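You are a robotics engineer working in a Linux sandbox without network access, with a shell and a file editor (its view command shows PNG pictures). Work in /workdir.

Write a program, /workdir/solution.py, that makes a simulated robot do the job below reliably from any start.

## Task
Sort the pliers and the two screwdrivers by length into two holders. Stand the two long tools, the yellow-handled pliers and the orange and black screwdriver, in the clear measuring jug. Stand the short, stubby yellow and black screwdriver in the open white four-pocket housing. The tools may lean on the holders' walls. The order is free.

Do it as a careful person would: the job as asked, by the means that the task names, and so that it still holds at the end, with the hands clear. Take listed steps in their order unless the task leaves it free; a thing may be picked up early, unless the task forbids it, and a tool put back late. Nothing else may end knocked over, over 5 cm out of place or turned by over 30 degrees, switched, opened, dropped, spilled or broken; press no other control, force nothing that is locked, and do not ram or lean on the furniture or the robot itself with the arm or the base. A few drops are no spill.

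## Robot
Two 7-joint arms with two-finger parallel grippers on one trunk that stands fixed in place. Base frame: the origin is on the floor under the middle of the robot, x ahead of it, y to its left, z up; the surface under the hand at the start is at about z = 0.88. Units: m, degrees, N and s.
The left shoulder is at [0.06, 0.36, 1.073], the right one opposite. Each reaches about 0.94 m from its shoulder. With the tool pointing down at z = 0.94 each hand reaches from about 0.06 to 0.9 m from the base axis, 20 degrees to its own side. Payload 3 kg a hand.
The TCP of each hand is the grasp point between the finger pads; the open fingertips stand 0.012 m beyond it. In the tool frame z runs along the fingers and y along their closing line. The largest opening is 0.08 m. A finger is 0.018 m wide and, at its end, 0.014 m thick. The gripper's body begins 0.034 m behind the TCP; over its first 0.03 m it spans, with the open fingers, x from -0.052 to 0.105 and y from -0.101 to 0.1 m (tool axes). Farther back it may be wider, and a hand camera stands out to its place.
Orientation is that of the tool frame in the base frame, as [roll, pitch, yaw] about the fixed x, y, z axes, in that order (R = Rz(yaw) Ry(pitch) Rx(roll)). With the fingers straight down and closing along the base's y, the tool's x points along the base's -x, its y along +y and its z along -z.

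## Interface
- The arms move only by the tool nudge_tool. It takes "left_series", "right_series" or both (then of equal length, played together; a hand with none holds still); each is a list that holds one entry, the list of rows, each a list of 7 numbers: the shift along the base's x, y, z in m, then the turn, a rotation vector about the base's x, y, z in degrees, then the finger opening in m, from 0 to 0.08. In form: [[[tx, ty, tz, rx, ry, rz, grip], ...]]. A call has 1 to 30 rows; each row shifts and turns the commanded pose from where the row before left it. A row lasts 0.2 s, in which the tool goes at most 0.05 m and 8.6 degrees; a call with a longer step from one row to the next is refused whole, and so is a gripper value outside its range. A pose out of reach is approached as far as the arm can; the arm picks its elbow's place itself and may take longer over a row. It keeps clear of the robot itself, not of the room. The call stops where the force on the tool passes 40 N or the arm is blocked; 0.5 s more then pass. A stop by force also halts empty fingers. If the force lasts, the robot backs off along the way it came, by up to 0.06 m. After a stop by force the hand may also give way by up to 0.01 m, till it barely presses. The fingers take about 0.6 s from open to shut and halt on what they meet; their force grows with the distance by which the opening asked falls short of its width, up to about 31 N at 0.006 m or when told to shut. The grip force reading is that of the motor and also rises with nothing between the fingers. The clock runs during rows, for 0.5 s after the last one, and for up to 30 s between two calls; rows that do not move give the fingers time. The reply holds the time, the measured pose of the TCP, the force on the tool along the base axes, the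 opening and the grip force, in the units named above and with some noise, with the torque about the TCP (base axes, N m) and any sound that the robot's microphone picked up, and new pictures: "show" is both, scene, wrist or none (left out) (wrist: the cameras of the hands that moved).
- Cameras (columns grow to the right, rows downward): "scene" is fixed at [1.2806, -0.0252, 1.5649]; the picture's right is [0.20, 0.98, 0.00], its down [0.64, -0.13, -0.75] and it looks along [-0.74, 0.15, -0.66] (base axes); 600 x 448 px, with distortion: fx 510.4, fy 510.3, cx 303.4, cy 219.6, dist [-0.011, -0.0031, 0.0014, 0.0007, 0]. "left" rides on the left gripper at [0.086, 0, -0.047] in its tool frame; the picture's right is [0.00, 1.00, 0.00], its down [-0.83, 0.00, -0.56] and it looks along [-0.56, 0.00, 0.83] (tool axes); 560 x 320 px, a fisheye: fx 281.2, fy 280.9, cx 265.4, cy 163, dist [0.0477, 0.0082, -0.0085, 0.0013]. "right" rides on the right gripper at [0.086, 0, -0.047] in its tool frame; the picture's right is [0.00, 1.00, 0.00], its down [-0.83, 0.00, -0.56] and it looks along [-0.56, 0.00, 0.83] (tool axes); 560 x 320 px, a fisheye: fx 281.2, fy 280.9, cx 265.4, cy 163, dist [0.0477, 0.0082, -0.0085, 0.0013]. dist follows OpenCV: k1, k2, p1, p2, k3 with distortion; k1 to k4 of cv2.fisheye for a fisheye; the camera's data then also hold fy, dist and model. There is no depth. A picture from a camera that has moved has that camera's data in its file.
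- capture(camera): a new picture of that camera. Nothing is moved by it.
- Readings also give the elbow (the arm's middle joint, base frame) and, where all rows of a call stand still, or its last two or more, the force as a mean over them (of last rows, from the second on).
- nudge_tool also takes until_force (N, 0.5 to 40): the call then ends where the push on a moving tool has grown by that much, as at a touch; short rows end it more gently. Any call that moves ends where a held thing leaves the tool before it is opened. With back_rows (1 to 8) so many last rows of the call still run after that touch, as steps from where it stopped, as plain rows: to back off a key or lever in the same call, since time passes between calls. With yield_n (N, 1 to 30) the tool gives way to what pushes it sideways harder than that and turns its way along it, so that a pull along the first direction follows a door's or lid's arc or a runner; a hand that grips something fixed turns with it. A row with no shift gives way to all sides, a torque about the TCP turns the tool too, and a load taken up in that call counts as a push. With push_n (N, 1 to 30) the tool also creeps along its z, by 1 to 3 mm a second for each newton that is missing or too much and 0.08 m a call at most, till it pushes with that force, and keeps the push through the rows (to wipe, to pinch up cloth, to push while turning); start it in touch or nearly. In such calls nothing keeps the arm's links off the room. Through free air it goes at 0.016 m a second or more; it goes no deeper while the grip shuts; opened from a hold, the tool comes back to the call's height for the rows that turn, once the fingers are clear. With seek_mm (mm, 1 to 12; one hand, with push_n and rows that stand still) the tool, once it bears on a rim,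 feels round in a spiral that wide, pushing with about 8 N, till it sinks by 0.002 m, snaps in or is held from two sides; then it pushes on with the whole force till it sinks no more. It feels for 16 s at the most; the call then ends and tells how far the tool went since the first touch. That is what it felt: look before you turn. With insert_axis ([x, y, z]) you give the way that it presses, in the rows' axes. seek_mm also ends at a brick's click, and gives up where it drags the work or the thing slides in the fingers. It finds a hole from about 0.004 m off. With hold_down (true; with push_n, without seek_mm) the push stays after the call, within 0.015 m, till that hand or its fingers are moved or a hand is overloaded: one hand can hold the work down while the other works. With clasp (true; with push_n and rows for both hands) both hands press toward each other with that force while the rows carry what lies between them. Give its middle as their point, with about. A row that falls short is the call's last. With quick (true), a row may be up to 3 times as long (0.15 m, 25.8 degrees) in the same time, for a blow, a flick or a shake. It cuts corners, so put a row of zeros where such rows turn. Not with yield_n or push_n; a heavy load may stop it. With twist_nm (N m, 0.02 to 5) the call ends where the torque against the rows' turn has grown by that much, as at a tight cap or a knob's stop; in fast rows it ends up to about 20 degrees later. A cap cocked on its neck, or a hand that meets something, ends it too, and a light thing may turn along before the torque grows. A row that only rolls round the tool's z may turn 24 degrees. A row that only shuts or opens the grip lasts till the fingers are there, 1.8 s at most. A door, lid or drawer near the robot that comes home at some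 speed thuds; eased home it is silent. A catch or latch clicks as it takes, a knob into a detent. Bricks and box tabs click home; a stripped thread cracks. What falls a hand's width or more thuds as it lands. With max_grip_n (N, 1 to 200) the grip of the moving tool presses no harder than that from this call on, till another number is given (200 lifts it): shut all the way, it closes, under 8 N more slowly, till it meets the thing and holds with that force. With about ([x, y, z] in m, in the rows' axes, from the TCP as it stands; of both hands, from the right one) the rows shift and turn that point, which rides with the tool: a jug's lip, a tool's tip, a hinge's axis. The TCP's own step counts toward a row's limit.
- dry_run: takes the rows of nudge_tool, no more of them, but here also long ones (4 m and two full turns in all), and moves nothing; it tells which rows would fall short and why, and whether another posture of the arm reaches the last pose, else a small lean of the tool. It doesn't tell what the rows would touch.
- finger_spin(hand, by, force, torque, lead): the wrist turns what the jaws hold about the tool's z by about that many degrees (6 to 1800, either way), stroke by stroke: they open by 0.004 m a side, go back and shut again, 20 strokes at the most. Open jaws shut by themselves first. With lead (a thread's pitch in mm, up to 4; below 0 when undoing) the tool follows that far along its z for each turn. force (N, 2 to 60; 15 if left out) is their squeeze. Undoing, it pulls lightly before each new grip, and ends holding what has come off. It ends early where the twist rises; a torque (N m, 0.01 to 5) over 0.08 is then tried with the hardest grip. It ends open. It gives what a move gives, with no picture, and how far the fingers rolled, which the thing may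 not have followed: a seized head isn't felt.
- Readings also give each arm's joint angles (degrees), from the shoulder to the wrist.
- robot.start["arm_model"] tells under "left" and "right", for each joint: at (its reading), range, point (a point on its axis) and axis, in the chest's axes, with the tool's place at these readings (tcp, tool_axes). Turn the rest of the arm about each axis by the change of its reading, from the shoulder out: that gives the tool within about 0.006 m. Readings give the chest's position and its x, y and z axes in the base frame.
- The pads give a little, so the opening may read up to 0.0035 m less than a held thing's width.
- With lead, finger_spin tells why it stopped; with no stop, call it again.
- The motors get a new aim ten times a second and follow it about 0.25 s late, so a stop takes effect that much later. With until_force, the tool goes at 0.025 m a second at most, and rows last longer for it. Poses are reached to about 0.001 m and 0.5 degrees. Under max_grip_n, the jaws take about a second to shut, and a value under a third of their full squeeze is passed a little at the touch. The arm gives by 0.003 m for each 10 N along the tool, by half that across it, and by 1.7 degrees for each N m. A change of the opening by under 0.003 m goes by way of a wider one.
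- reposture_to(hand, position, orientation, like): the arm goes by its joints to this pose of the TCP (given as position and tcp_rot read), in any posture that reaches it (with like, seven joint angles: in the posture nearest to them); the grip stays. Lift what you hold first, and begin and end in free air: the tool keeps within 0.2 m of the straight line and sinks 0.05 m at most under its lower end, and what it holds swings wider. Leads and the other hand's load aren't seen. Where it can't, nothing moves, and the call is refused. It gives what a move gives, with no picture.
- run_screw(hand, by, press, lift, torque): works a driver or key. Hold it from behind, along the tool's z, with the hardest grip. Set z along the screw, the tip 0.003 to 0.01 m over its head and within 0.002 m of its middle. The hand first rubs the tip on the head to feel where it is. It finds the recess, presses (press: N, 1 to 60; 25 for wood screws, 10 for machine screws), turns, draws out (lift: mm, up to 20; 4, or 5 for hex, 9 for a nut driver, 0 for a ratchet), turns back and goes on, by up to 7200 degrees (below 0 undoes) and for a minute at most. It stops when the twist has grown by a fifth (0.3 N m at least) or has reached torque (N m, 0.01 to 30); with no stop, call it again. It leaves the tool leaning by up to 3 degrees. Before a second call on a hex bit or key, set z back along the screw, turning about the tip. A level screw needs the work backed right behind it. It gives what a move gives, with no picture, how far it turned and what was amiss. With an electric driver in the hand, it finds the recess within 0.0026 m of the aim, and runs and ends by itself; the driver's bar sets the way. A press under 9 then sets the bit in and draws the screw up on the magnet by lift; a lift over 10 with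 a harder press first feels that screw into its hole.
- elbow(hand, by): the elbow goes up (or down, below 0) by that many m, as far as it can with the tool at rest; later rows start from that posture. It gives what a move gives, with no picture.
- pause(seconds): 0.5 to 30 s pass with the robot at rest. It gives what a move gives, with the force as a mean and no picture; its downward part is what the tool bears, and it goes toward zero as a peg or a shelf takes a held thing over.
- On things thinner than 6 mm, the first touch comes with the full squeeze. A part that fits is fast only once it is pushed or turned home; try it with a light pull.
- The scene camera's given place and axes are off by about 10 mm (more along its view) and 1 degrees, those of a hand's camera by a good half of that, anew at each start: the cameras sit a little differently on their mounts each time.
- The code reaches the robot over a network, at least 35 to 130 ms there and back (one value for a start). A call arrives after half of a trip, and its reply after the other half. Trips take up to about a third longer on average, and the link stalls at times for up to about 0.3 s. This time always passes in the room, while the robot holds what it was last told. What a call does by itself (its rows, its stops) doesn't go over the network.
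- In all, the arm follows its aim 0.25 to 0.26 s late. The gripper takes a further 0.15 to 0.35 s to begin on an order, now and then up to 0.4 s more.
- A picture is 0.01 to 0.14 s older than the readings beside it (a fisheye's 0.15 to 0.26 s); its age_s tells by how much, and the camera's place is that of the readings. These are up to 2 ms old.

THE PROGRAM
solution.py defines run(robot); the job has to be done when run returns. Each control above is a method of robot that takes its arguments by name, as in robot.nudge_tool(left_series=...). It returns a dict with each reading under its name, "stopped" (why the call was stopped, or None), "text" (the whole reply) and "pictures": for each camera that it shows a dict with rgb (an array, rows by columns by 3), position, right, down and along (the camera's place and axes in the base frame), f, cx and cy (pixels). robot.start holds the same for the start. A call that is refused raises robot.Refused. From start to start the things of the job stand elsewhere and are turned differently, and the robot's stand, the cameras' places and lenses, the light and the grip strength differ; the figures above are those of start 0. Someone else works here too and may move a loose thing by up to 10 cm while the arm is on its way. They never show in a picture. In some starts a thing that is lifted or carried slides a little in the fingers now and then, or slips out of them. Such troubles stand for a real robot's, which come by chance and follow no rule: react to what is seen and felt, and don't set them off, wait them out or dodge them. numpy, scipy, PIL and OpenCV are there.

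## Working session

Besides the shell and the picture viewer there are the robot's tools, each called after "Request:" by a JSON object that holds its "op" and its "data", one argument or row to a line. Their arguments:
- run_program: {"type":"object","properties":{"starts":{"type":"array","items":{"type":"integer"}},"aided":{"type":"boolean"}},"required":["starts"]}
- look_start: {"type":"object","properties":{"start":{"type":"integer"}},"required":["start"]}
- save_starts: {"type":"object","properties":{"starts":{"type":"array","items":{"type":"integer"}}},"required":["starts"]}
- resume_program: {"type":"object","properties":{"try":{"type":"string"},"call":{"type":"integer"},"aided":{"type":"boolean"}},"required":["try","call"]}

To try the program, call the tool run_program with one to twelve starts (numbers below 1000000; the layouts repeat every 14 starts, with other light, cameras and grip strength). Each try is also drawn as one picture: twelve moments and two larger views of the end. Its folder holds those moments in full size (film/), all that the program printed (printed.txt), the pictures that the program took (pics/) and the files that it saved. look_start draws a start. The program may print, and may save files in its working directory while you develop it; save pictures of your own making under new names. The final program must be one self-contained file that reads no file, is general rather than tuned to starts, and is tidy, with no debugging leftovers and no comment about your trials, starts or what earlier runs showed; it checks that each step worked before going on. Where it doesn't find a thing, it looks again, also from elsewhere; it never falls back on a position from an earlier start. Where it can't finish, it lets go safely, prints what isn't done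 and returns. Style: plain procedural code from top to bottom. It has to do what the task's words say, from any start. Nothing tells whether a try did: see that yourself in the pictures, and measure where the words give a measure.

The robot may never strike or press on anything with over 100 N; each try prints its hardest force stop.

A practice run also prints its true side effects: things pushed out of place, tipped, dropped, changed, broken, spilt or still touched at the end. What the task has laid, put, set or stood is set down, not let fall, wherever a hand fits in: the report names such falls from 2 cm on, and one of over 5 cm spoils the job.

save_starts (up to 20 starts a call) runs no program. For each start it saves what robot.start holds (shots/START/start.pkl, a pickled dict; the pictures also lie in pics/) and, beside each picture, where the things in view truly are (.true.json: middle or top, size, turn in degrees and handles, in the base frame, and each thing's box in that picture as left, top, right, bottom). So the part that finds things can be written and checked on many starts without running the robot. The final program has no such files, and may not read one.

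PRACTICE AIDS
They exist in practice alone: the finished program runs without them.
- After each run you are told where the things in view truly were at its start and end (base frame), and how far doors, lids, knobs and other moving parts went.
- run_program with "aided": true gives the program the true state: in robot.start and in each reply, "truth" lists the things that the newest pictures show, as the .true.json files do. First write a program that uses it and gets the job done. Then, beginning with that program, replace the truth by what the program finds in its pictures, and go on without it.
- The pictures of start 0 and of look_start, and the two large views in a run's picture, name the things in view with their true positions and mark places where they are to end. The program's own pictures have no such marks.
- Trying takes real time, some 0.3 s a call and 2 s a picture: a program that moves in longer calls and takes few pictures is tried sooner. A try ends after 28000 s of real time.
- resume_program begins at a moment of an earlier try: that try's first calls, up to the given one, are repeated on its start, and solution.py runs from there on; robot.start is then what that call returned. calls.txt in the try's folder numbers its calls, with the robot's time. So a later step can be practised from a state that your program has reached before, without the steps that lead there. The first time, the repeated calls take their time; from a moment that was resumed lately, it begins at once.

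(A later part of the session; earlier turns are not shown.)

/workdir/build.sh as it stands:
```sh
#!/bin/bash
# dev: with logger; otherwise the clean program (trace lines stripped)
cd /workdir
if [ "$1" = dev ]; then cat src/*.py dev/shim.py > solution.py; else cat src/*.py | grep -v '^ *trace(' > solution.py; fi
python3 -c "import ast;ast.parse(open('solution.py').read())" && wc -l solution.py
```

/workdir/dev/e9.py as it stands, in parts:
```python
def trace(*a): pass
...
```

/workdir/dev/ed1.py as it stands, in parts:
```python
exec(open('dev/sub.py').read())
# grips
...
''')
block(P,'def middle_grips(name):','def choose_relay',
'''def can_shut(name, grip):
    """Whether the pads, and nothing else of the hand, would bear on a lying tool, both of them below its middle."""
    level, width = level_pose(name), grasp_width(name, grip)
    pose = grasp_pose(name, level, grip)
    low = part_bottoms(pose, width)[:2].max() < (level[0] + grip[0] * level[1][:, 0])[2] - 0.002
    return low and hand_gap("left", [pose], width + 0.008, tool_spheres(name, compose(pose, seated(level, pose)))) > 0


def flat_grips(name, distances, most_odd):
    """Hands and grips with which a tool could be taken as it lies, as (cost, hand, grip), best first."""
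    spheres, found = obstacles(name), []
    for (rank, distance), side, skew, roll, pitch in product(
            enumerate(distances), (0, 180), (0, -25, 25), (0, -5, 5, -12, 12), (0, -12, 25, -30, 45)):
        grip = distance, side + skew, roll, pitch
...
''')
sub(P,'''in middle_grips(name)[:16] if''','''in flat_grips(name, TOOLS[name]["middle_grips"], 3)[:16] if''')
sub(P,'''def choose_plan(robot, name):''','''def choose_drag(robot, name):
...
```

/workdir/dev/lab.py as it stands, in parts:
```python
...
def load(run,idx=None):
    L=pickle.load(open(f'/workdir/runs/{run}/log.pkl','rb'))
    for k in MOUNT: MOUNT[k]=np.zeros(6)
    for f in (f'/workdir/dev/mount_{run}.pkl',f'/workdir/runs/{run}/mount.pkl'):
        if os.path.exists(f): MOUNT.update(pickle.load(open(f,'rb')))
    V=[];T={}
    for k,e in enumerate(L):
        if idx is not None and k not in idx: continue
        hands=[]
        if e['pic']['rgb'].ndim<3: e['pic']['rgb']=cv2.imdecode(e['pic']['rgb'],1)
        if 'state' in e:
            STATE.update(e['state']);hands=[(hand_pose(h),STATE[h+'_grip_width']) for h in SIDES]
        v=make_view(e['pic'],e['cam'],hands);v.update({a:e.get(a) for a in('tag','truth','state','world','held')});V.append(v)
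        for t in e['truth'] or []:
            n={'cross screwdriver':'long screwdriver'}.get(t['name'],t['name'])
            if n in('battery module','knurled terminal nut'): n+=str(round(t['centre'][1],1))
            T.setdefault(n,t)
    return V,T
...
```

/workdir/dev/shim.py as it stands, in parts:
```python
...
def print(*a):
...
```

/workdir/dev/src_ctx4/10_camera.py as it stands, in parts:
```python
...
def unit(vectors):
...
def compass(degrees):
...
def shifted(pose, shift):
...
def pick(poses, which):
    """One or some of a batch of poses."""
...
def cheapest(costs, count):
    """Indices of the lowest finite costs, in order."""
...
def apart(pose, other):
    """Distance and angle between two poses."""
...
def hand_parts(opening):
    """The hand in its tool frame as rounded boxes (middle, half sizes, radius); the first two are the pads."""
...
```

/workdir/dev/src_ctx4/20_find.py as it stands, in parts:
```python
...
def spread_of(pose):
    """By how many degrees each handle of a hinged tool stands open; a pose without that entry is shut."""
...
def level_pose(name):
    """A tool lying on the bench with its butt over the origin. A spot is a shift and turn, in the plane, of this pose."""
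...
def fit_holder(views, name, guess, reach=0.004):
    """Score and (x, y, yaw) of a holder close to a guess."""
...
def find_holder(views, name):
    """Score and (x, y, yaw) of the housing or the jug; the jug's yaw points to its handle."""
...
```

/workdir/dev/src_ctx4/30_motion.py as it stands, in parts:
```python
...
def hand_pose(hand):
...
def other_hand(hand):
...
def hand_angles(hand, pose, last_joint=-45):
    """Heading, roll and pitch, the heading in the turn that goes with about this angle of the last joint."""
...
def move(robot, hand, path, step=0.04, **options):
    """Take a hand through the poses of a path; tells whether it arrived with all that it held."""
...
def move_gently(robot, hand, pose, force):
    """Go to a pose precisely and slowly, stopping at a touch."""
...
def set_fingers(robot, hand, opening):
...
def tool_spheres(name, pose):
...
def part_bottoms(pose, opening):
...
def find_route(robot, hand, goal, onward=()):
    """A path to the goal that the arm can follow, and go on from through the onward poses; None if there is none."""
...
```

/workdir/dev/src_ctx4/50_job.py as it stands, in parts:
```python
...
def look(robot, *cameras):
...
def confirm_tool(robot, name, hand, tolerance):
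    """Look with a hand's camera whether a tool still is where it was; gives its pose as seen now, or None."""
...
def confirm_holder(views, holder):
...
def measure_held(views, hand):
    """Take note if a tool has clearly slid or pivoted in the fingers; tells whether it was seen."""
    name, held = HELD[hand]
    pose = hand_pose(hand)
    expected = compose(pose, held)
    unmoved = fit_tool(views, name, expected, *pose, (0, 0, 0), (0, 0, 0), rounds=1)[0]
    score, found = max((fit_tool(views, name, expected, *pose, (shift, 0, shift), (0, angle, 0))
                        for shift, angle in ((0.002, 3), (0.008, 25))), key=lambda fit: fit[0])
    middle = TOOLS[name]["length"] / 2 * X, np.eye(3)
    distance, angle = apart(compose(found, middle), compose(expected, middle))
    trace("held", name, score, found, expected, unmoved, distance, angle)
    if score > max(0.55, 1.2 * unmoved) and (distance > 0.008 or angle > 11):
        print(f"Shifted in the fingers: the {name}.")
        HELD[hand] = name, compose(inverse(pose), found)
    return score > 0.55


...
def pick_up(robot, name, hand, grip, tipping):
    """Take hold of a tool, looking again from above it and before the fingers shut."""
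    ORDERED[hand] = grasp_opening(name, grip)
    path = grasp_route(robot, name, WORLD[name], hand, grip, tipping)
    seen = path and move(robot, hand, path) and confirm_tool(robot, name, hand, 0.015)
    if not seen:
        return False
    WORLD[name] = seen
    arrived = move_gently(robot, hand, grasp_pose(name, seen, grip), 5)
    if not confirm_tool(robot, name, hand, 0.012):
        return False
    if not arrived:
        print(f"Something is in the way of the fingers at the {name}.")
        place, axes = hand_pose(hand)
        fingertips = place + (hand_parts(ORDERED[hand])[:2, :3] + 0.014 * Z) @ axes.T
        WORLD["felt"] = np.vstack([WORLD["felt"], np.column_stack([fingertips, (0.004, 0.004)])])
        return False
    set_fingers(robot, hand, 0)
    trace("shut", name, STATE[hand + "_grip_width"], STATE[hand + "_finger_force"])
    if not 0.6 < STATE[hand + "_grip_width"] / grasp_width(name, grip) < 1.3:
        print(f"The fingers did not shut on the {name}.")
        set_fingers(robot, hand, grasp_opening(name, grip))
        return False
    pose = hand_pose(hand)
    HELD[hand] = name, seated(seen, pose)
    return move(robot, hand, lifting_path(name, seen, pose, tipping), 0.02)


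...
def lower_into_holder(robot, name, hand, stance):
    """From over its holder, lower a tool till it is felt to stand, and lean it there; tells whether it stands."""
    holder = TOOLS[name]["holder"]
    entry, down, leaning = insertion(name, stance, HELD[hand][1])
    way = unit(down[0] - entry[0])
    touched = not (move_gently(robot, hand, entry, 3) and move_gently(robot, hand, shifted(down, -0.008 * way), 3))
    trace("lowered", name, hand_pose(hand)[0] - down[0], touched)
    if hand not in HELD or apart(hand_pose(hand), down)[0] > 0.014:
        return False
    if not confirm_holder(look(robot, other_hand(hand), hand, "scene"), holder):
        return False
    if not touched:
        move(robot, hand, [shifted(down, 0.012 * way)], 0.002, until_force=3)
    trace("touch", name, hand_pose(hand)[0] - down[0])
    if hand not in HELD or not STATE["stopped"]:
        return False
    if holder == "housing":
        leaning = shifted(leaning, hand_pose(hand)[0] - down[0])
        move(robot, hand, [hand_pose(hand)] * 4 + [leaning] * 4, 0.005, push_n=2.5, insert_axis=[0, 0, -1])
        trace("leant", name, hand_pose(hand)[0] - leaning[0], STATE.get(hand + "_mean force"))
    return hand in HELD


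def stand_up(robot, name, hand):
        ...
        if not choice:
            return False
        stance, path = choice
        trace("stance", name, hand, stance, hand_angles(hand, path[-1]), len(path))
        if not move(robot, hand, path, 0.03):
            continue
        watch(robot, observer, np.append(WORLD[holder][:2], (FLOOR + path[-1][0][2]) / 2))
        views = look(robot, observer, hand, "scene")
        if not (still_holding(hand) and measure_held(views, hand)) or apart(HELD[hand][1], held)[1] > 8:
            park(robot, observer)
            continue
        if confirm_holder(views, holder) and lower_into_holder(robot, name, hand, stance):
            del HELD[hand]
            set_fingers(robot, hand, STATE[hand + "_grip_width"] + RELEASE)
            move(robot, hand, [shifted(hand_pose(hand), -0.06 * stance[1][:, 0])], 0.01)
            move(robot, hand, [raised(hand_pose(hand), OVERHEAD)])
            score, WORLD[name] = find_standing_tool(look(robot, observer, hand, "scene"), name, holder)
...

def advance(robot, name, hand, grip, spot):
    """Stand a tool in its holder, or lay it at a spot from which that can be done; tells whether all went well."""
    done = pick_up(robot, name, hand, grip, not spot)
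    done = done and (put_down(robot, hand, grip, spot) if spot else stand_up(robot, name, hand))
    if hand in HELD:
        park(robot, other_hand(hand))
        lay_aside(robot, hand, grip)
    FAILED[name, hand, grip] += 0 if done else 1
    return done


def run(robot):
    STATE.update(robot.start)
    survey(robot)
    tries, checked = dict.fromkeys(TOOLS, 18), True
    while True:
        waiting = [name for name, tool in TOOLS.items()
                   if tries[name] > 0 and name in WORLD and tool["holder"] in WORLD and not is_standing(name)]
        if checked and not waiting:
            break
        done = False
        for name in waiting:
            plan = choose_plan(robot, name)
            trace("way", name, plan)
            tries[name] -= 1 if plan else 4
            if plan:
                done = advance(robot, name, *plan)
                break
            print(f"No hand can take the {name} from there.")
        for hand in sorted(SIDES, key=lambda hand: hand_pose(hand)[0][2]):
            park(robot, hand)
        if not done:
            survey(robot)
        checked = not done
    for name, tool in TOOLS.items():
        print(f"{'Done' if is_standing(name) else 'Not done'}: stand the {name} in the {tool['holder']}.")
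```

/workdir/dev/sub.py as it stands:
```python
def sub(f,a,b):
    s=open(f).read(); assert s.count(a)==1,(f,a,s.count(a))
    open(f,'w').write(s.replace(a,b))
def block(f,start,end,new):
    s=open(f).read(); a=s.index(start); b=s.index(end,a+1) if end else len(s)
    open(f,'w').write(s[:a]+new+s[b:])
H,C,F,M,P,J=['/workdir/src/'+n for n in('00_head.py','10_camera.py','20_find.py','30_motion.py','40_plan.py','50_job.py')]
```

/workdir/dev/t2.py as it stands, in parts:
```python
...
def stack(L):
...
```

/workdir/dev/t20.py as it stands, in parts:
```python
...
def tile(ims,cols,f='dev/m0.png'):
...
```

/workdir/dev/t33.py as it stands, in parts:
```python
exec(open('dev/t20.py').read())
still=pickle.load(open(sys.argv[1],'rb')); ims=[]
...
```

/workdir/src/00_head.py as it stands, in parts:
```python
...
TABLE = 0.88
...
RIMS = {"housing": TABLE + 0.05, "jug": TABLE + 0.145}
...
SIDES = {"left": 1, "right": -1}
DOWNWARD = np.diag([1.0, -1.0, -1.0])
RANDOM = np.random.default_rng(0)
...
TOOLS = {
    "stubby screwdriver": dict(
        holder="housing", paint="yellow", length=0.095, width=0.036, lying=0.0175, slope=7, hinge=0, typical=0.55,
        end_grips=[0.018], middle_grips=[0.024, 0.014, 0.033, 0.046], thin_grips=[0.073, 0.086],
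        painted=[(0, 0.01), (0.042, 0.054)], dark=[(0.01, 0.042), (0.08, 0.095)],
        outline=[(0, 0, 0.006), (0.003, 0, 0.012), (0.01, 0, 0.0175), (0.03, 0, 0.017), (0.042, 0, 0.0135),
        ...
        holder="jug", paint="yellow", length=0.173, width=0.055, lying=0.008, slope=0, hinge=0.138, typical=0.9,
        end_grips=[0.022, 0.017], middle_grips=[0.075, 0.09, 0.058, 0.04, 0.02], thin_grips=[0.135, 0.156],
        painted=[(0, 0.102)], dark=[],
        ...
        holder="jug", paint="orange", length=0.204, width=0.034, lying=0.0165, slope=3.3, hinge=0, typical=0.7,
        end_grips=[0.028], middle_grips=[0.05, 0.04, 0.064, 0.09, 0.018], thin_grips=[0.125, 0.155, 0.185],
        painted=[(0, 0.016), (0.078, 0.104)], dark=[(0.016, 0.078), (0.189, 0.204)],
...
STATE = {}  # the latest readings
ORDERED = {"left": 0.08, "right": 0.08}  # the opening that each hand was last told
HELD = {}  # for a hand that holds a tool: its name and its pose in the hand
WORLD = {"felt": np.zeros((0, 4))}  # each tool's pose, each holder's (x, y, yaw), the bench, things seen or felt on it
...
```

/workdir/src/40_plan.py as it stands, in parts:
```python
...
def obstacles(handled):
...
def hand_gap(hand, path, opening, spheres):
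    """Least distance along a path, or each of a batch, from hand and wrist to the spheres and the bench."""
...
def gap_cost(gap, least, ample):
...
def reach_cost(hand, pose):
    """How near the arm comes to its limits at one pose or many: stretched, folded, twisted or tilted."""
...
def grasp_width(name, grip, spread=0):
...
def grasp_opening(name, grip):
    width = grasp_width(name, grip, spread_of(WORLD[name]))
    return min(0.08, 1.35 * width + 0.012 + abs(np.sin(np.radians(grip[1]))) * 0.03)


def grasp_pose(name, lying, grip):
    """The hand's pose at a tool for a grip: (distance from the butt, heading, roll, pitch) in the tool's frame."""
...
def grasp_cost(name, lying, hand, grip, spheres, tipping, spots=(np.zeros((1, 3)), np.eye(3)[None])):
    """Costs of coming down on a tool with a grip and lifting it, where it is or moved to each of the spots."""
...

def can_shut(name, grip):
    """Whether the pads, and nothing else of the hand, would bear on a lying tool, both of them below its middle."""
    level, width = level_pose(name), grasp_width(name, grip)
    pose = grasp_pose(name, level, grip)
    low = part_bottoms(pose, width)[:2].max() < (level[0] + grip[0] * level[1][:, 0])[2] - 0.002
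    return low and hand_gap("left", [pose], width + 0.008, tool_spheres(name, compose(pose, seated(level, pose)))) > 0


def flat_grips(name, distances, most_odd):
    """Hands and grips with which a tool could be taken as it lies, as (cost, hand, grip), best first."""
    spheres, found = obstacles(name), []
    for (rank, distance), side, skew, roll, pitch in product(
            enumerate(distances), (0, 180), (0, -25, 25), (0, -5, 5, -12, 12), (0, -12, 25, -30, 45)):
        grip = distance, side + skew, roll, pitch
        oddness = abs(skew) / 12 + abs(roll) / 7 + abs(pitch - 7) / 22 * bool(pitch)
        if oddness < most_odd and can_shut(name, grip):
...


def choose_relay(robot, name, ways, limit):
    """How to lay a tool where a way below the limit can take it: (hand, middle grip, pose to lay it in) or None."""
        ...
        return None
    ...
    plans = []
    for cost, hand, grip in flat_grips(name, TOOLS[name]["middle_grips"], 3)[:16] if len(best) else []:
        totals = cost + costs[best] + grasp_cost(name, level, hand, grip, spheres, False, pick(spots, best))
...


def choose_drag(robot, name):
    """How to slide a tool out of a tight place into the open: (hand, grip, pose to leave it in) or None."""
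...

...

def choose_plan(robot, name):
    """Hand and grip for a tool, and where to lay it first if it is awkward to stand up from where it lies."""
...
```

```bash
cd /workdir; cat > dev/ed2.py <<'E'
exec(open('dev/sub.py').read())
sub(H,''', thin_grips=[0.073, 0.086],''',',')
sub(H,''', thin_grips=[0.135, 0.156],''',',')
sub(H,''', thin_grips=[0.125, 0.155, 0.185],''',',')
sub(P,'''    width = grasp_width(name, grip, spread_of(WORLD[name]))
    return min(0.08, 1.35 * width + 0.012 + abs(np.sin(np.radians(grip[1]))) * 0.03)
''','''    width = grasp_width(name, grip, spread_of(WORLD[name]))
    return min(0.08, width + 0.024 + abs(np.sin(np.radians(grip[1]))) * 0.03)
''')
block(P,'def flat_grips(','def choose_relay',
'''def middle_grips(name):
    """Hands and grips with which a tool could be carried as it lies, as (cost, hand, grip), best first."""
    spheres, found = obstacles(name), []
    for (rank, distance), side, skew, roll, pitch in product(
            enumerate(TOOLS[name]["middle_grips"]), (0, 180), (0, -25, 25), (0, -5, 5, -12, 12), (0, -12, 25, -30, 45)):
        grip = distance, side + skew, roll, pitch
        oddness = abs(skew) / 12 + abs(roll) / 7 + abs(pitch - 7) / 22 * bool(pitch)
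        if oddness < 3 and can_shut(name, grip):
            oddness += 0.15 * rank * (rank + 1)
            found += [(oddness + grasp_cost(name, WORLD[name], hand, grip, spheres, False)[0], hand, grip) for hand in SIDES]
    return sorted(entry for entry in found if np.isfinite(entry[0]))


''')
sub(P,'''in flat_grips(name, TOOLS[name]["middle_grips"], 3)[:16] if''','''in middle_grips(name)[:16] if''')
block(P,'def choose_drag(','def choose_plan','')
sub(P,'''def can_shut(''','''@cache
def can_shut(''') if False else None
s=open(P).read()
s+='''

def sweeps(name, count):
    """Random strokes of a fingertip that slide a lying tool more into the open: starts, ends and costs."""
    spheres, outline, (low, high) = obstacles(name), tool_spheres(name, WORLD[name]), WORLD["bench"]
    overhanging = (spheres[:, 2] > RIMS["housing"]) & (cdist(spheres[:, :2], [WORLD["jug"][:2]])[:, 0] < 0.11)
    walls = KDTree(spheres[~overhanging, :2])
    points, radii = outline[:, 0] + 1j * outline[:, 1], outline[:, 3]
    ways, touched = np.exp(2j * np.pi * RANDOM.random((count, 1))), RANDOM.integers(len(points), size=(count, 1))
    fingers = points[touched] - ways * (radii[touched] + 0.011)
    head_on = (np.abs(fingers - points) > 0.87 * (radii + 0.011)).all(axis=1)
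    ways, touched, fingers = ways[head_on], touched[head_on], fingers[head_on]
    steps = ways * RANDOM.uniform(0.02, 0.1, ways.shape) / 6
    middle, angles, lines = np.average(points, weights=radii), 0 * ways.real, []
    for step in range(7):
        lines.append(points[touched] + step * steps + (points - points[touched]) * np.exp(1j * angles))
        levers = (points[touched] - middle) * np.exp(1j * angles)
        angles = angles + (levers.conj() * steps).imag / (np.abs(levers) ** 2 + (TOOLS[name]["length"] / 3.5) ** 2)
    lines = np.stack([np.real(lines), np.imag(lines)], axis=-1)
    gaps = np.minimum(walls.query(lines)[0] - radii, 0.08)
    outside = np.maximum(np.maximum(low + 0.02 - lines, lines - high).max(axis=(2, 3)), 0)
    tightness = 60 * outside + 10 * lines[..., 0].mean(axis=2) - 100 * gaps.mean(axis=2) - 50 * gaps.min(axis=2)
    costs = tightness[-1] - tightness[0]
    good = (costs < -0.5) & (gaps.min(axis=(0, 2)) > min(gaps[0].min(), 0.005) - 0.004) & (np.abs(angles[:, 0]) < 1)
    starts, ends = (np.hstack([part.real, part.imag, 0 * part.real]) for part in (fingers - 0.012 * ways, fingers + 6 * steps))
    return starts[good], ends[good], costs[good]


def choose_push(robot, name):
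    """How shut fingers can push a tool out of a tight place: (hand, path to above it, start pose, end pose) or None."""
    starts, ends, costs = sweeps(name, 6000)
    if not len(costs):
        return None
    spheres, which, plans = obstacles(name), RANDOM.integers(len(costs), size=8000), []
    angles = RANDOM.uniform((0, -25, -55), (360, 25, 55), (len(which), 3))
    axes = Rotation.from_euler("ZXY", angles, degrees=True).as_matrix() @ DOWNWARD
    rise = (TABLE + 0.002 - part_bottoms((starts[which], axes), 0)[:, :2].min(axis=1))[:, None] * Z
    start, end = (starts[which] + rise, axes), (ends[which] + rise, axes)
    column = [(place + height * Z, axes) for place in np.linspace(start[0], end[0], 3) for height in np.arange(0, 0.18, 0.025)]
    for hand in SIDES:
        totals = costs[which] + np.max([reach_cost(hand, pose) for pose in (start, end, shifted(start, 0.25 * Z))], axis=0)
        for path, things in (([start], np.vstack([spheres, tool_spheres(name, WORLD[name])])), (column, spheres)):
            able = np.isfinite(totals)
            if able.any():
                totals[able] += gap_cost(hand_gap(hand, [pick(pose, able) for pose in path], 0, things), 0.003, 0.012) / 2
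        plans += [(totals[index], hand, index) for index in cheapest(totals, 10)]
    for _, hand, index in sorted(plans):
        stroke = pick(start, index), pick(end, index)
        path = find_route(robot, hand, shifted(stroke[0], 0.05 * Z), stroke)
        if path:
            return hand, path, *stroke
    return None
'''
open(P,'w').write(s)
sub(J,'''def advance(''','''def push_clear(robot, name):
    """Slide a tool that no hand can take away from its neighbours; tells whether there was a way to try that."""
    plan = WORLD[name][0][2] < TABLE + 0.025 and "jug" in WORLD and choose_push(robot, name)
    trace("push", name, plan and (plan[0], plan[2][0], plan[3][0], hand_angles(plan[0], plan[2])))
    if not plan:
        return False
    hand, path, start, end = plan
    set_fingers(robot, hand, 0)
    if move(robot, hand, path) and move(robot, hand, [start], 0.01, until_force=4):
        move(robot, hand, [end], 0.01, until_force=8)
        move(robot, hand, [shifted(hand_pose(hand), 0.01 * unit(start[0] - end[0]))], 0.005)
    return True


def advance(''')
sub(J,'''            tries[name] -= 1 if plan else 4
            if plan:
                done = advance(robot, name, *plan)
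                break
            print(f"No hand can take the {name} from there.")
''','''            tries[name] -= 1
            if plan:
                done = advance(robot, name, *plan)
                break
            print(f"No hand can take the {name} from there.")
            if push_clear(robot, name):
                break
            tries[name] -= 4
''')
sub(J,'''    arrived = move_gently(robot, hand, grasp_pose(name, seen, grip), 5)
    if not confirm_tool(robot, name, hand, 0.012):
        return False
    if not arrived:
        print(f"Something is in the way of the fingers at the {name}.")
        place, axes = hand_pose(hand)
        fingertips = place + (hand_parts(ORDERED[hand])[:2, :3] + 0.014 * Z) @ axes.T
        WORLD["felt"] = np.vstack([WORLD["felt"], np.column_stack([fingertips, (0.004, 0.004)])])
        return False
''','''    goal = grasp_pose(name, seen, grip)
    move_gently(robot, hand, goal, 5)
    if not confirm_tool(robot, name, hand, 0.012):
        return False
    if apart(hand_pose(hand), goal)[0] > 0.004:
        print(f"The fingers did not get down to the {name}.")
        if STATE["stopped"]:
            place, axes = hand_pose(hand)
            fingertips = place + (hand_parts(ORDERED[hand])[:2, :3] + 0.014 * Z) @ axes.T
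            WORLD["felt"] = np.vstack([WORLD["felt"], np.column_stack([fingertips, (0.004, 0.004)])])
        return False
''')
E
python3 dev/ed2.py; cat > dev/t36.py <<'E'
exec(open('dev/t34.py').read().split("bad=pickle")[0])
for name in TOOLS:
    WORLD[name]=level_pose(name)
    for d in TOOLS[name]['middle_grips']:
        print(name[:4],d,[(side,[p for p in (0,-12,25,-30,45) if not can_shut(name,(d,side,0,p))],[(r,p) for r in (5,12) for p in (0,25) if not can_shut(name,(d,side,r,p))]) for side in (0,180)])
bad=pickle.load(open('dev/bad.pkl','rb'))
for c in bad:
    run,name,kind,pose,g,what=c
    if kind!='shove': continue
    WORLD.clear(); WORLD.update(pickle.load(open(f'dev/w_{run}.pkl','rb'))); WORLD[name]=pose
    t0=time.time(); plan=choose_push(robot,name)
    print(run[-2:],name[:4],what,plan and (plan[0],np.round(plan[3][0]-plan[2][0],3),np.round(hand_angles(plan[0],plan[2]))),f'{time.time()-t0:.1f}')
E
python3 dev/t36.py
```

```text
stub 0.024 [(0, [], [(12, 0), (12, 25)]), (180, [], [(12, 0), (12, 25)])]
stub 0.014 [(0, [], [(12, 0), (12, 25)]), (180, [], [(12, 0), (12, 25)])]
stub 0.033 [(0, [], [(12, 0), (12, 25)]), (180, [], [(12, 0), (12, 25)])]
stub 0.046 [(0, [45], [(12, 0), (12, 25)]), (180, [], [(12, 0), (12, 25)])]
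plie 0.075 [(0, [], [(5, 0), (5, 25), (12, 0), (12, 25)]), (180, [45], [(5, 0), (5, 25), (12, 0), (12, 25)])]
plie 0.09 [(0, [], [(5, 0), (5, 25), (12, 0), (12, 25)]), (180, [45], [(5, 0), (5, 25), (12, 0), (12, 25)])]
plie 0.058 [(0, [-30], [(5, 0), (5, 25), (12, 0), (12, 25)]), (180, [45], [(5, 0), (5, 25), (12, 0), (12, 25)])]
plie 0.04 [(0, [-30], [(5, 0), (5, 25), (12, 0), (12, 25)]), (180, [], [(5, 0), (5, 25), (12, 0), (12, 25)])]
plie 0.02 [(0, [-30], [(5, 0), (5, 25), (12, 0), (12, 25)]), (180, [45], [(5, 0), (5, 25), (12, 0), (12, 25)])]
long 0.05 [(0, [45], [(12, 0), (12, 25)]), (180, [], [(12, 0), (12, 25)])]
long 0.04 [(0, [-30, 45], [(12, 0), (12, 25)]), (180, [45], [(12, 0), (12, 25)])]
long 0.064 [(0, [45], [(12, 0), (12, 25)]), (180, [], [(12, 0), (12, 25)])]
long 0.09 [(0, [45], [(12, 0), (12, 25)]), (180, [], [(12, 0), (12, 25)])]
long 0.018 [(0, [-30], [(12, 0), (12, 25)]), (180, [45], [(12, 0), (12, 25)])]
24 stub jug ('right', array([-0.01 ,  0.056,  0.   ]), array([181.,  20., -29.])) 2.1
24 stub jug ('right', array([0.035, 0.079, 0.   ]), array([162.,   9., -29.])) 2.1
24 stub jug ('right', array([0.01 , 0.096, 0.   ]), array([181.,  10., -29.])) 2.0
24 stub jug ('right', array([-0.088,  0.022,  0.   ]), array([211.,  15., -23.])) 2.1
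24 stub jug ('right', array([-0.088,  0.026,  0.   ]), array([200.,  -1., -25.])) 2.2
24 stub jug ('left', array([-0.053,  0.075,  0.   ]), array([224.,  -0., -23.])) 2.0
24 stub jug ('right', array([-0.022,  0.081,  0.   ]), array([360., -12.,  48.])) 2.0
24 stub jug ('right', array([-0.014,  0.061,  0.   ]), array([309.,  15.,  36.])) 1.8
24 stub jug ('right', array([0.018, 0.105, 0.   ]), array([359.,  -8.,  52.])) 2.2
24 stub jug ('right', array([-0.029,  0.07 ,  0.   ]), array([183.,   8., -31.])) 2.1
24 long jug ('left', array([0.009, 0.099, 0.   ]), array([243.,   8.,  25.])) 1.4
25 stub other ('right', array([-0.074,  0.079,  0.   ]), array([265.,  18.,   7.])) 1.0
27 plie other ('right', array([-0.001,  0.101,  0.   ]), array([245.,  21.,  -5.])) 0.8
27 plie other ('left', array([-0.039, -0.093,  0.   ]), array([154., -15., -26.])) 0.8
27 long other ('left', array([-0.067, -0.082,  0.   ]), array([208.,  21., -28.])) 0.9
27 long other ('left', array([-0.072,  0.044,  0.   ]), array([181., -15., -20.])) 0.9
27 long other ('left', array([-0.093, -0.017,  0.   ]), array([189.,  -4., -29.])) 1.0
```

```bash
cd /workdir; python3 - <<'E'
exec(open('dev/sub.py').read())
sub(P,'(0, -5, 5, -12, 12), (0, -12, 25, -30, 45)','(0, -5, 5, -9, 9), (0, -12, 25, -30, 45)')
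E
cat > dev/t37.py <<'E'
exec(open('dev/lab.py').read()); import re
for run in ['023_start54','023_start53','023_start66']:
    for l in open(f'runs/{run}/trace.txt'):
        m=re.match(r'\s*\S+ c\d+ p(\d+) holder (\w+) (\S+)',l)
        if not m: continue
        p,holder=int(m.group(1)),m.group(2)
        V,T=load(run,range(p-3,p)); WORLD.clear(); WORLD.update(V[0]['world']); true=WORLD[holder].copy()
        per=[round(fit_holder([v],holder,true,0.003)[0],2) for v in V]
        s,f=find_holder(V,holder); out=f'{run[-2:]} {holder[:3]} logged {m.group(3)[:5]} per {per} find {s:.2f} d {np.linalg.norm((f-true)[:2]):.3f} | pretend moved:'
        for a in (30,150,270):
            WORLD[holder]=true+0.07*compass(np.array(a*1.)); s0=fit_holder(V,holder,WORLD[holder],0.003)[0]
            s,f=find_holder(V,holder); out+=f' {s0:.2f}/{s:.2f}@{np.linalg.norm((f-true)[:2]):.3f}'
        print(out,flush=True)
E
python3 dev/t37.py
```

```text
54 hou logged 0.371 per [0.27, 0.25, 0.34] find 0.37 d 0.000 | pretend moved: 0.06/0.37@0.000 0.08/0.37@0.000 0.08/0.37@0.000
54 hou logged 0.272 per [0.26, 0.12, 0.32] find 0.27 d 0.001 | pretend moved: 0.05/0.27@0.001 0.07/0.27@0.001 0.06/0.27@0.001
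54 jug logged 0.243 per [0.16, 0.02, 0.22] find 0.25 d 0.003 | pretend moved: 0.01/0.25@0.003 0.06/0.25@0.003 0.03/0.25@0.003
54 jug logged 0.206 per [0.1, 0.08, 0.15] find 0.10 d 0.004 | pretend moved: 0.08/0.11@0.159 0.06/0.10@0.004 0.02/0.10@0.004
54 jug logged 0.248 per [0.16, 0.0, 0.24] find 0.25 d 0.002 | pretend moved: 0.04/0.24@0.002 0.06/0.24@0.002 0.08/0.24@0.002
54 jug logged 0.099 per [0.12, 0.01, 0.05] find 0.12 d 0.003 | pretend moved: 0.03/0.16@0.252 0.04/0.16@0.253 0.04/0.16@0.252
54 jug logged 0.226 per [0.15, 0.0, 0.23] find 0.23 d 0.005 | pretend moved: 0.04/0.23@0.005 0.03/0.23@0.005 0.07/0.23@0.005
54 jug logged 0.115 per [0.11, 0.03, 0.08] find 0.11 d 0.006 | pretend moved: 0.06/0.06@0.084 0.02/0.16@0.255 0.04/0.16@0.255
54 jug logged 0.230 per [0.15, 0.0, 0.24] find 0.23 d 0.004 | pretend moved: 0.04/0.23@0.004 0.02/0.23@0.004 0.02/0.23@0.004
54 jug logged 0.152 per [0.1, 0.05, 0.1] find 0.10 d 0.007 | pretend moved: 0.02/0.06@0.093 0.00/0.16@0.255 0.07/0.12@0.199
53 hou logged 0.333 per [0.29, 0.26, 0.32] find 0.33 d 0.001 | pretend moved: 0.12/0.33@0.001 0.03/0.33@0.001 0.09/0.33@0.001
53 hou logged 0.279 per [0.26, 0.13, 0.29] find 0.28 d 0.002 | pretend moved: 0.13/0.28@0.002 0.05/0.28@0.002 0.09/0.28@0.002
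53 jug logged 0.280 per [0.22, 0.02, 0.25] find 0.28 d 0.001 | pretend moved: 0.05/0.28@0.001 0.03/0.28@0.001 0.04/0.28@0.001
53 jug logged 0.207 per [0.18, 0.06, 0.2] find 0.22 d 0.002 | pretend moved: 0.07/0.22@0.002 0.07/0.22@0.002 0.09/0.22@0.002
53 jug logged 0.214 per [0.19, 0.01, 0.22] find 0.22 d 0.003 | pretend moved: 0.03/0.22@0.003 0.05/0.21@0.003 0.06/0.21@0.003
53 jug logged 0.202 per [0.14, 0.08, 0.19] find 0.20 d 0.003 | pretend moved: 0.08/0.20@0.003 0.04/0.20@0.003 0.02/0.20@0.003
66 jug logged 0.286 per [0.21, 0.04, 0.24] find 0.29 d 0.002 | pretend moved: 0.03/0.29@0.002 0.07/0.29@0.002 0.03/0.29@0.002
66 jug logged 0.211 per [0.15, 0.08, 0.17] find 0.21 d 0.002 | pretend moved: 0.08/0.21@0.002 0.05/0.21@0.002 0.06/0.21@0.002
66 jug logged 0.249 per [0.18, 0.0, 0.21] find 0.25 d 0.003 | pretend moved: 0.10/0.25@0.003 0.07/0.25@0.003 0.02/0.25@0.003
66 jug logged 0.219 per [0.17, 0.08, 0.18] find 0.23 d 0.004 | pretend moved: 0.04/0.23@0.004 0.07/0.23@0.004 0.05/0.23@0.004
```

```bash
cd /workdir; python3 - <<'E'
exec(open('dev/sub.py').read())
sub(J,'''    if not confirm_holder(look(robot, other_hand(hand), hand, "scene"), holder):
        return False
''','''    views = look(robot, other_hand(hand), hand, "scene")
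    if not confirm_holder(views, holder) and find_holder(views, holder)[0] > 0.18:
        return False
''')
sub(J,'(distance > 0.008 or angle > 11)','(distance > 0.007 or angle > 7)')
sub(J,'apart(HELD[hand][1], held)[1] > 8:','apart(HELD[hand][1], held)[1] > 7:')
E
./build.sh dev
```

```text
1461 solution.py
```

Request:
{"op": "resume_program", "data": {
  "try": "023_start66",
  "call": 72,
  "aided": true
}}

```text
start 66: the program ran to its end; ended at 989 s after 457 calls; force stops 0; side effects: none; picture: runs/025_start66/film.png
truly, at the start (base frame, m): pliers middle [0.561, -0.112, 0.888], turned -60.0 degrees; jug top [0.641, 0.124, 0.884], turned -84.0 degrees; cross screwdriver middle [0.589, 0.338, 0.895], turned 146.0 degrees; stubby screwdriver middle [0.492, 0.118, 0.896], turned -115.0 degrees; housing top [0.85, 0.072, 0.884], turned -79.0 degrees; knurled terminal nut middle [0.815, -0.19, 0.946], turned -94.0 degrees; measuring jug middle [0.642, 0.109, 0.952], turned -84.0 degrees; knurled terminal nut middle [0.754, 0.3, 0.946], turned -87.0 degrees; battery module middle [0.81, -0.26, 0.913], turned -94.0 degrees; knurled terminal nut middle [0.805, -0.33, 0.946], turned -94.0 degrees; module housing middle [0.85, 0.072, 0.905], turned -79.0 degrees; battery module middle [0.75, 0.37, 0.913], turned -87.0 degrees; knurled terminal nut middle [0.746, 0.44, 0.946], turned -87.0 degrees
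truly, at the end (base frame, m): pliers middle [0.671, 0.136, 0.967], turned -171.0 degrees; jug top [0.652, 0.117, 0.884], turned -91.0 degrees; cross screwdriver middle [0.669, 0.097, 0.983], turned 165.0 degrees; stubby screwdriver middle [0.842, -0.014, 0.931], turned 82.0 degrees; housing top [0.85, 0.072, 0.884], turned -79.0 degrees; knurled terminal nut middle [0.746, 0.44, 0.946], turned -87.0 degrees; knurled terminal nut middle [0.754, 0.3, 0.946], turned -87.0 degrees; battery module middle [0.75, 0.37, 0.913], turned -87.0 degrees; sponge middle [0.75, -0.475, 0.896]
truly, parts that move: emergency stop button slides from 0 (shut) to 8 (open) mm: 0 at the start, 0 to 0 on the way, 0 at the end; test button slides from 0 (shut) to 3 (open) mm: -0 at the start, -0 to -0 on the way, -0 at the end; reset button slides from 0 (shut) to 3 (open) mm: -0 at the start, -0 to -0 on the way, -0 at the end; probe switch turns from 0 (shut) to 90 (open) degrees: 0 at the start, 0 to 0 on the way, 0 at the end; test range dial turns from 0 (shut) to 90 (open) degrees: 0 at the start, 0 to 0 on the way, 0 at the end; tester power switch turns from 0 (shut) to 90 (open) degrees: 90 at the start, 90 to 90 on the way, 90 at the end; charge start button slides from 0 (shut) to 3 (open) mm: -0 at the start, -0 to -0 on the way, -0 at the end; air shut-off valve turns from 0 (shut) to 90 (open) degrees: 90 at the start, 90 to 90 on the way, 90 at the end
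No hand can take the stubby screwdriver from there.
No hand can take the stubby screwdriver from there.
No hand can take the stubby screwdriver from there.
No hand can take the stubby screwdriver from there.
Not seen where expected: the stubby screwdriver.
Not seen where expected: the stubby screwdriver.
The long screwdriver did not go into the jug as expected.
Done: stand the stubby screwdriver in the housing.
Done: stand the pliers in the jug.
Done: stand the long screwdriver in the jug.
```

```bash
cd /workdir; python3 dev/tr.py 66 | cut -c1-190 | grep -v " ways \|reply nudge_tool stopped in row . (.*force"
```

```text
== runs/025_start66

 176.7 c27 p13 survey | housin 0.53  | jug 0.37  | stubby 1.51 dT[ 1  1 -4] | pliers 1.05 dT[7 3 0] | long s 1.35 dT[ 2 -1 -4]
 176.7 c27 p13 way stubby None
 176.7 c27 p13 PRINT No hand can take the stubby from there.
 176.7 c28 p13 push stubby (right [0.5539 0.0701 0.9004] [0.5367 0.1222 0.9004] (211.2 17.17 -29.75))

 256.0 c63 p26 survey | housin 0.55  | jug 0.37  | stubby 1.49 dT[ 3  0 -4] | pliers 1.05 dT[8 3 0] | long s 1.35 dT[ 2 -1 -4]
 256.0 c63 p26 way stubby None
 256.0 c63 p26 PRINT No hand can take the stubby from there.
 256.0 c64 p26 push stubby (left [0.5171 0.156  0.8968] [0.5218 0.0575 0.8968] (197.8 -10.14 -3.732))

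 334.1 c98 p39 survey | housin 0.54  | jug 0.38  | stubby 1.48 dT[ 2  1 -4] | pliers 1.05 dT[8 3 0] | long s 1.33 dT[ 2 -1 -4]
 334.1 c98 p39 way stubby None
 334.1 c98 p39 PRINT No hand can take the stubby from there.
 334.1 c99 p39 push stubby (right [0.528  0.0833 0.8968] [0.5569 0.1807 0.8968] (350.8 0.6646 49.3))

 419.3 c135 p52 survey | housin 0.56  | jug 0.36  | stubby 1.44 dT[ 1 -1 -4] | pliers 1.05 dT[7 3 0] | long s 1.35 dT[ 2 -1 -4]
 419.3 c135 p52 way stubby None
 419.3 c135 p52 PRINT No hand can take the stubby from there.
 419.3 c136 p52 push stubby (right [0.5474 0.1732 0.8974] [0.5283 0.2758 0.8974] (195.6 2.386 -27.06))

 500.2 c172 p65 survey | housin 0.55  | jug 0.37  | stubby 1.33 dT[ 1 -2 -4] | pliers 1.05 dT[8 2 0] | long s 1.35 dT[ 2 -1 -4]
 500.2 c176 p65 way stubby (left (0.046 0 -5 -30) [0.6661 -0.1291 0.8975 yaw 118.3 inc 7.0])
 517.0 c179 p66 confirm stubby 0.9186 [0.6222 0.1666 0.8975 yaw 135.2 inc 7.0] 0.001704 2  dT[ 4 -1 -4]
 522.6 c182 p67 confirm stubby 0.5459 [0.6277 0.1658 0.8975 yaw 145.1 inc 7.0] 0.005572 9.855  dT[ 4 -8 -4]
 522.6 c182 p67 PRINT Not seen where expected: the stubby screwdriver.
 548.5 c198 p73 reply reposture_to

 572.4 c212 p80 survey | housin 0.53  | jug 0.37  | stubby 1.34 dT[ 1 -2 -4] | pliers 1.05 dT[8 3 0] | long s 1.36 dT[ 2 -1 -4]
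 572.4 c216 p80 way stubby (left (0.046 0 -5 -30) [0.7079 -0.1180 0.8975 yaw 132.7 inc 7.0])
 589.0 c219 p81 confirm stubby 0.9374 [0.6221 0.1681 0.8975 yaw 136.0 inc 7.0] 0.001079 1.545  dT[ 3  0 -4]
 593.7 c221 p82 confirm stubby 0.5509 [0.6044 0.1688 0.8975 yaw 147.6 inc 7.0] 0.01767 11.57  dT[-20  -7  -4]
 593.7 c221 p82 PRINT Not seen where expected: the stubby screwdriver.

 640.7 c250 p95 survey | housin 0.52  | jug 0.37  | stubby 1.31 dT[ 1 -1 -4] | pliers 1.04 dT[8 3 0] | long s 1.34 dT[ 2 -1 -4]
 640.7 c254 p95 way stubby (left (0.046 0 0 -30) [0.6969 -0.1371 0.8975 yaw 130.6 inc 7.0])
 658.8 c257 p96 confirm stubby 0.8543 [0.6222 0.1689 0.8975 yaw 138.6 inc 7.0] 0.001456 1.095  dT[ 2 -1 -4]
 664.6 c260 p97 confirm stubby 0.7834 [0.6159 0.1724 0.8975 yaw 133.9 inc 7.0] 0.007215 4.741  dT[-2  5 -4]
 666.9 c261 p97 shut stubby 0.0321 20.7
 677.7 c267 p97 laid stubby [ 0.0003  0.0002 -0.0004]
 681.4 c270 p98 confirm stubby 0.9752 [0.6999 -0.1391 0.8975 yaw 129.2 inc 7.0] 0.003612 1.445  dT[ 1 -5 -4]
 687.5 c275 p98 way stubby (right (0.018 0 0 36) None)
 692.4 c278 p99 confirm stubby 1.887 [0.6991 -0.1370 0.8975 yaw 128.0 inc 7.0] 0.002243 1.153  dT[ 1 -2 -4]
 698.1 c281 p100 confirm stubby 2.142 [0.7000 -0.1380 0.8975 yaw 128.7 inc 7.0] 0.001421 0.6788  dT[ 2 -3 -4]
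 700.1 c282 p100 shut stubby 0.0356 21.2
 703.4 c284 p100 stance stubby right [0.8442 -0.0189 0.9781 yaw 56.5 inc 82.0] (204 -2.781e-11 -46.9) 17
 713.0 c291 p103 held stubby 1.391 [0.8549 -0.0064 1.0401 yaw -154.5 inc 87.1] [0.8520 -0.0077 1.0397 yaw -9.7 inc 89.9] 1.273 0.0008354 2.993  dT[5 2 2] dE[4 1 1] Tinc 83
 713.0 c291 p103 holder housing 0.412 [  0.8506   0.0723 101.7247] 0.0007713  T[0.85, 0.072] -79.0
 716.5 c292 p103 lowered stubby [-0.0006  0.0002  0.008 ] False
 716.5 c295 p106 holder housing 0.2996 [  0.8499   0.0717 101.3709] 0.000123  T[0.85, 0.072] -79.0
 718.6 c296 p106 touch stubby [-0.0008  0.0013  0.0022]
 722.3 c297 p106 leant stubby [ 0.0005 -0.0001  0.0004] (-0.3 0.19 1.84)
 728.0 c303 p109 standing stubby 1.106 [0.8433 -0.0204 0.9789 yaw 36.1 inc 87.1] True  dT[ 3 -5  0] Tinc 86
 736.4 c308 p109 reply reposture_to
 741.2 c310 p109 way pliers (right (0.022 0 0 45) None)
 753.3 c314 p110 confirm pliers 1.098 [0.5245 -0.0343 0.8880 yaw -59.6 inc -0.0] 0.0009332 0.4244  dT[7 3 0]
 759.0 c317 p111 confirm pliers 1.111 [0.5244 -0.0353 0.8880 yaw -59.6 inc -0.0] 0.0009678 0.01387  dT[7 2 0]
 761.1 c318 p111 shut pliers 0.0542 20.7
 765.1 c320 p111 stance pliers right [0.6559 0.1255 1.0551 yaw -169.6 inc 81.5] (187.9 0.3792 -36.56) 22
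 776.1 c327 p114 held pliers 0.9949 [0.6775 0.1303 1.2101 yaw -164.7 inc 86.1] [0.6777 0.1303 1.2112 yaw -168.6 inc 81.7] 0.7127 0.006749 4.471  dT[ 2 -8  0] dE[-5 -9  2] Tinc 79
 776.1 c327 p114 holder jug 0.2845 [  0.649    0.1165 487.8414] 0.008564  T[0.65, 0.116] -90.0
 786.8 c331 p114 lowered pliers [0.001  0.0009 0.0077] False
 786.8 c334 p117 holder jug 0.1989 [  0.6488   0.1181 351.8971] 0.007764  T[0.65, 0.116] -90.0
 788.9 c335 p117 touch pliers [0.0002 0.0005 0.0026]
 794.0 c341 p120 standing pliers 0.7857 [0.7014 0.1340 1.0487 yaw -164.8 inc 72.2 sp 0.4] True  dT[ 5 -9 -1] Tinc 66
 803.3 c349 p120 way long (left (0.05 0 0 -12) [0.6786 -0.1245 0.8965 yaw 128.0 inc 3.3])
 810.5 c352 p121 confirm long 1.142 [0.6737 0.2776 0.8965 yaw 143.9 inc 3.3] 0.0029 2.073  dT[ 2  0 -4]
 816.1 c355 p122 confirm long 0.8657 [0.6740 0.2864 0.8965 yaw 148.3 inc 3.3] 0.008834 4.398  dT[-2  2 -4]
 818.3 c356 p122 shut long 0.0329 20.8
 829.4 c362 p122 laid long [-0.0005  0.0001  0.0002]
 833.5 c365 p123 confirm long 1.127 [0.6772 -0.1246 0.8965 yaw 128.2 inc 3.3] 0.001446 0.2154  dT[ 1 -2 -4]
 838.4 c369 p123 way long (right (0.028 0 0 45) None)
 845.0 c372 p124 confirm long 1.624 [0.6772 -0.1244 0.8965 yaw 128.4 inc 3.3] 0.0002432 0.1003  dT[ 1 -2 -4]
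 850.6 c375 p125 confirm long 1.043 [0.6799 -0.1224 0.8965 yaw 129.9 inc 3.3] 0.003342 1.545  dT[ 2 -1 -4]
 852.7 c376 p125 shut long 0.0332 21.6
 855.9 c378 p125 stance long right [0.6026 0.1333 1.0848 yaw -27.6 inc 79.9] (288.4 7.095 -34.72) 29
 868.6 c385 p128 held long 1.355 [0.5754 0.1479 1.2696 yaw -28.0 inc 79.4] [0.5753 0.1482 1.2696 yaw -27.3 inc 79.5] 1.327 0.0007021 0.2045  dT[-1  4  1] dE[-1  5  1] Tinc 77
 868.6 c385 p128 holder jug 0.2534 [  0.6531   0.1154 278.2937] 0.01275  T[0.652, 0.117] -91.0
 868.6 c385 p128 PRINT The long did not go into the jug as expected.

 903.8 c405 p135 survey | housin 0.51  | jug 0.29  | stubby 0.86 dT[ 7 -3  0] | pliers 0.89 dT[ 2 -8 -2]
 903.8 c406 p135 stance long right [0.6775 0.0855 1.0850 yaw 152.7 inc 80.1] (201.5 -7.466 -35.49) 24
 918.6 c413 p138 held long 1.276 [0.7053 0.0711 1.2698 yaw 149.7 inc 80.3] [0.7063 0.0715 1.2697 yaw 151.6 inc 80.0] 1.267 0.0002765 0.4355  dT[4 1 2] dE[5 1 2] Tinc 78
 918.6 c413 p138 holder jug 0.2484 [  0.6521   0.116  637.7857] 0.002104  T[0.652, 0.117] -91.0
 929.4 c416 p138 lowered long [ 0.0019 -0.0007  0.0083] False
 929.4 c419 p141 holder jug 0.1788 [  0.6507   0.1175 629.261 ] 0.0005153  T[0.652, 0.117] -91.0
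 931.6 c420 p141 touch long [ 0.0004 -0.0008  0.0028]
 936.7 c426 p144 standing long 0.9855 [0.7033 0.0869 1.0790 yaw 167.5 inc 72.9] True  dT[ 5 -4 -2] Tinc 69

 989.1 c457 p157 survey | housin 0.49  | jug 0.22  | stubby 0.80 dT[ 4 -1  0] | pliers 0.73 dT[ 2 -7 -1] | long s 1.07 dT[ 4 -2 -2]
 989.1 c457 p157 PRINT Done: stand the stubby in the housing.
 989.1 c457 p157 PRINT Done: stand the pliers in the jug.
 989.1 c457 p157 PRINT Done: stand the long in the jug.
 989.1 c457 p157 end 1098
```

```bash
cd /workdir; cat > dev/t38.py <<'E'
exec(open('dev/t20.py').read()); import re
run=sys.argv[1]
L=pickle.load(open(f'runs/{run}/log.pkl','rb')); last={}
for k,e in enumerate(L):
    for t in e['truth'] or []:
        if t['name'] in ('jug','housing','stubby screwdriver','pliers','cross screwdriver'):
            v=(tuple(t.get('centre') or t['top']),t['yaw'])
            if t['name'] not in last or np.linalg.norm(np.subtract(v[0],last[t['name']][0]))>0.003 or abs(v[1]-last[t['name']][1])>3:
                if k<int(sys.argv[2]): print(k,t['name'][:6],v)
                last[t['name']]=v
ims=[]
for l in open(f'runs/{run}/trace.txt'):
    m=re.match(r'\s*\S+ c\d+ p(\d+) push (\D+) \((\w+) \[(.*?)\] \[(.*?)\]',l)
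    if not m: continue
    p=int(m.group(1)); a,b=(np.array(m.group(i).split(),float) for i in(4,5)); name=[n for n in TOOLS if n.startswith(m.group(2)[:4])][0]
    W0,W1=L[p]['world'],L[p+13]['world']; WORLD.clear(); WORLD.update(W0)
    im=np.full((360,360,3),255,np.uint8); px=lambda q:(int(180-(q[1]-a[1])*1100),int(180-(q[0]-a[0])*1100))
    for s in obstacles(name): cv2.circle(im,px(s),max(1,int(s[3]*1100)),(150,180,255),-1)
    for W,c in((W0,(0,160,0)),(W1,(255,120,0))):
        for s in tool_spheres(name,W[name]): cv2.circle(im,px(s),max(1,int(s[3]*1100)),c,1)
    cv2.arrowedLine(im,px(a),px(b),(0,0,0),2); ims.append(im)
if ims: tile(ims,4)
E
python3 dev/t38.py 025_start66 100
```

```text
0 pliers ((0.561, -0.112, 0.888), -60.0)
0 jug ((0.641, 0.124, 0.884), -84.0)
0 cross  ((0.589, 0.338, 0.895), 146.0)
0 stubby ((0.565, 0.134, 0.896), -116.0)
0 housin ((0.85, 0.072, 0.884), -79.0)
13 stubby ((0.556, 0.151, 0.896), -155.0)
26 stubby ((0.557, 0.146, 0.896), -124.0)
39 stubby ((0.586, 0.194, 0.896), 170.0)
52 jug ((0.642, 0.121, 0.884), -83.0)
52 stubby ((0.585, 0.201, 0.896), 135.0)
97 jug ((0.65, 0.116, 0.884), -90.0)
97 stubby ((0.669, -0.098, 0.896), 126.0)
```

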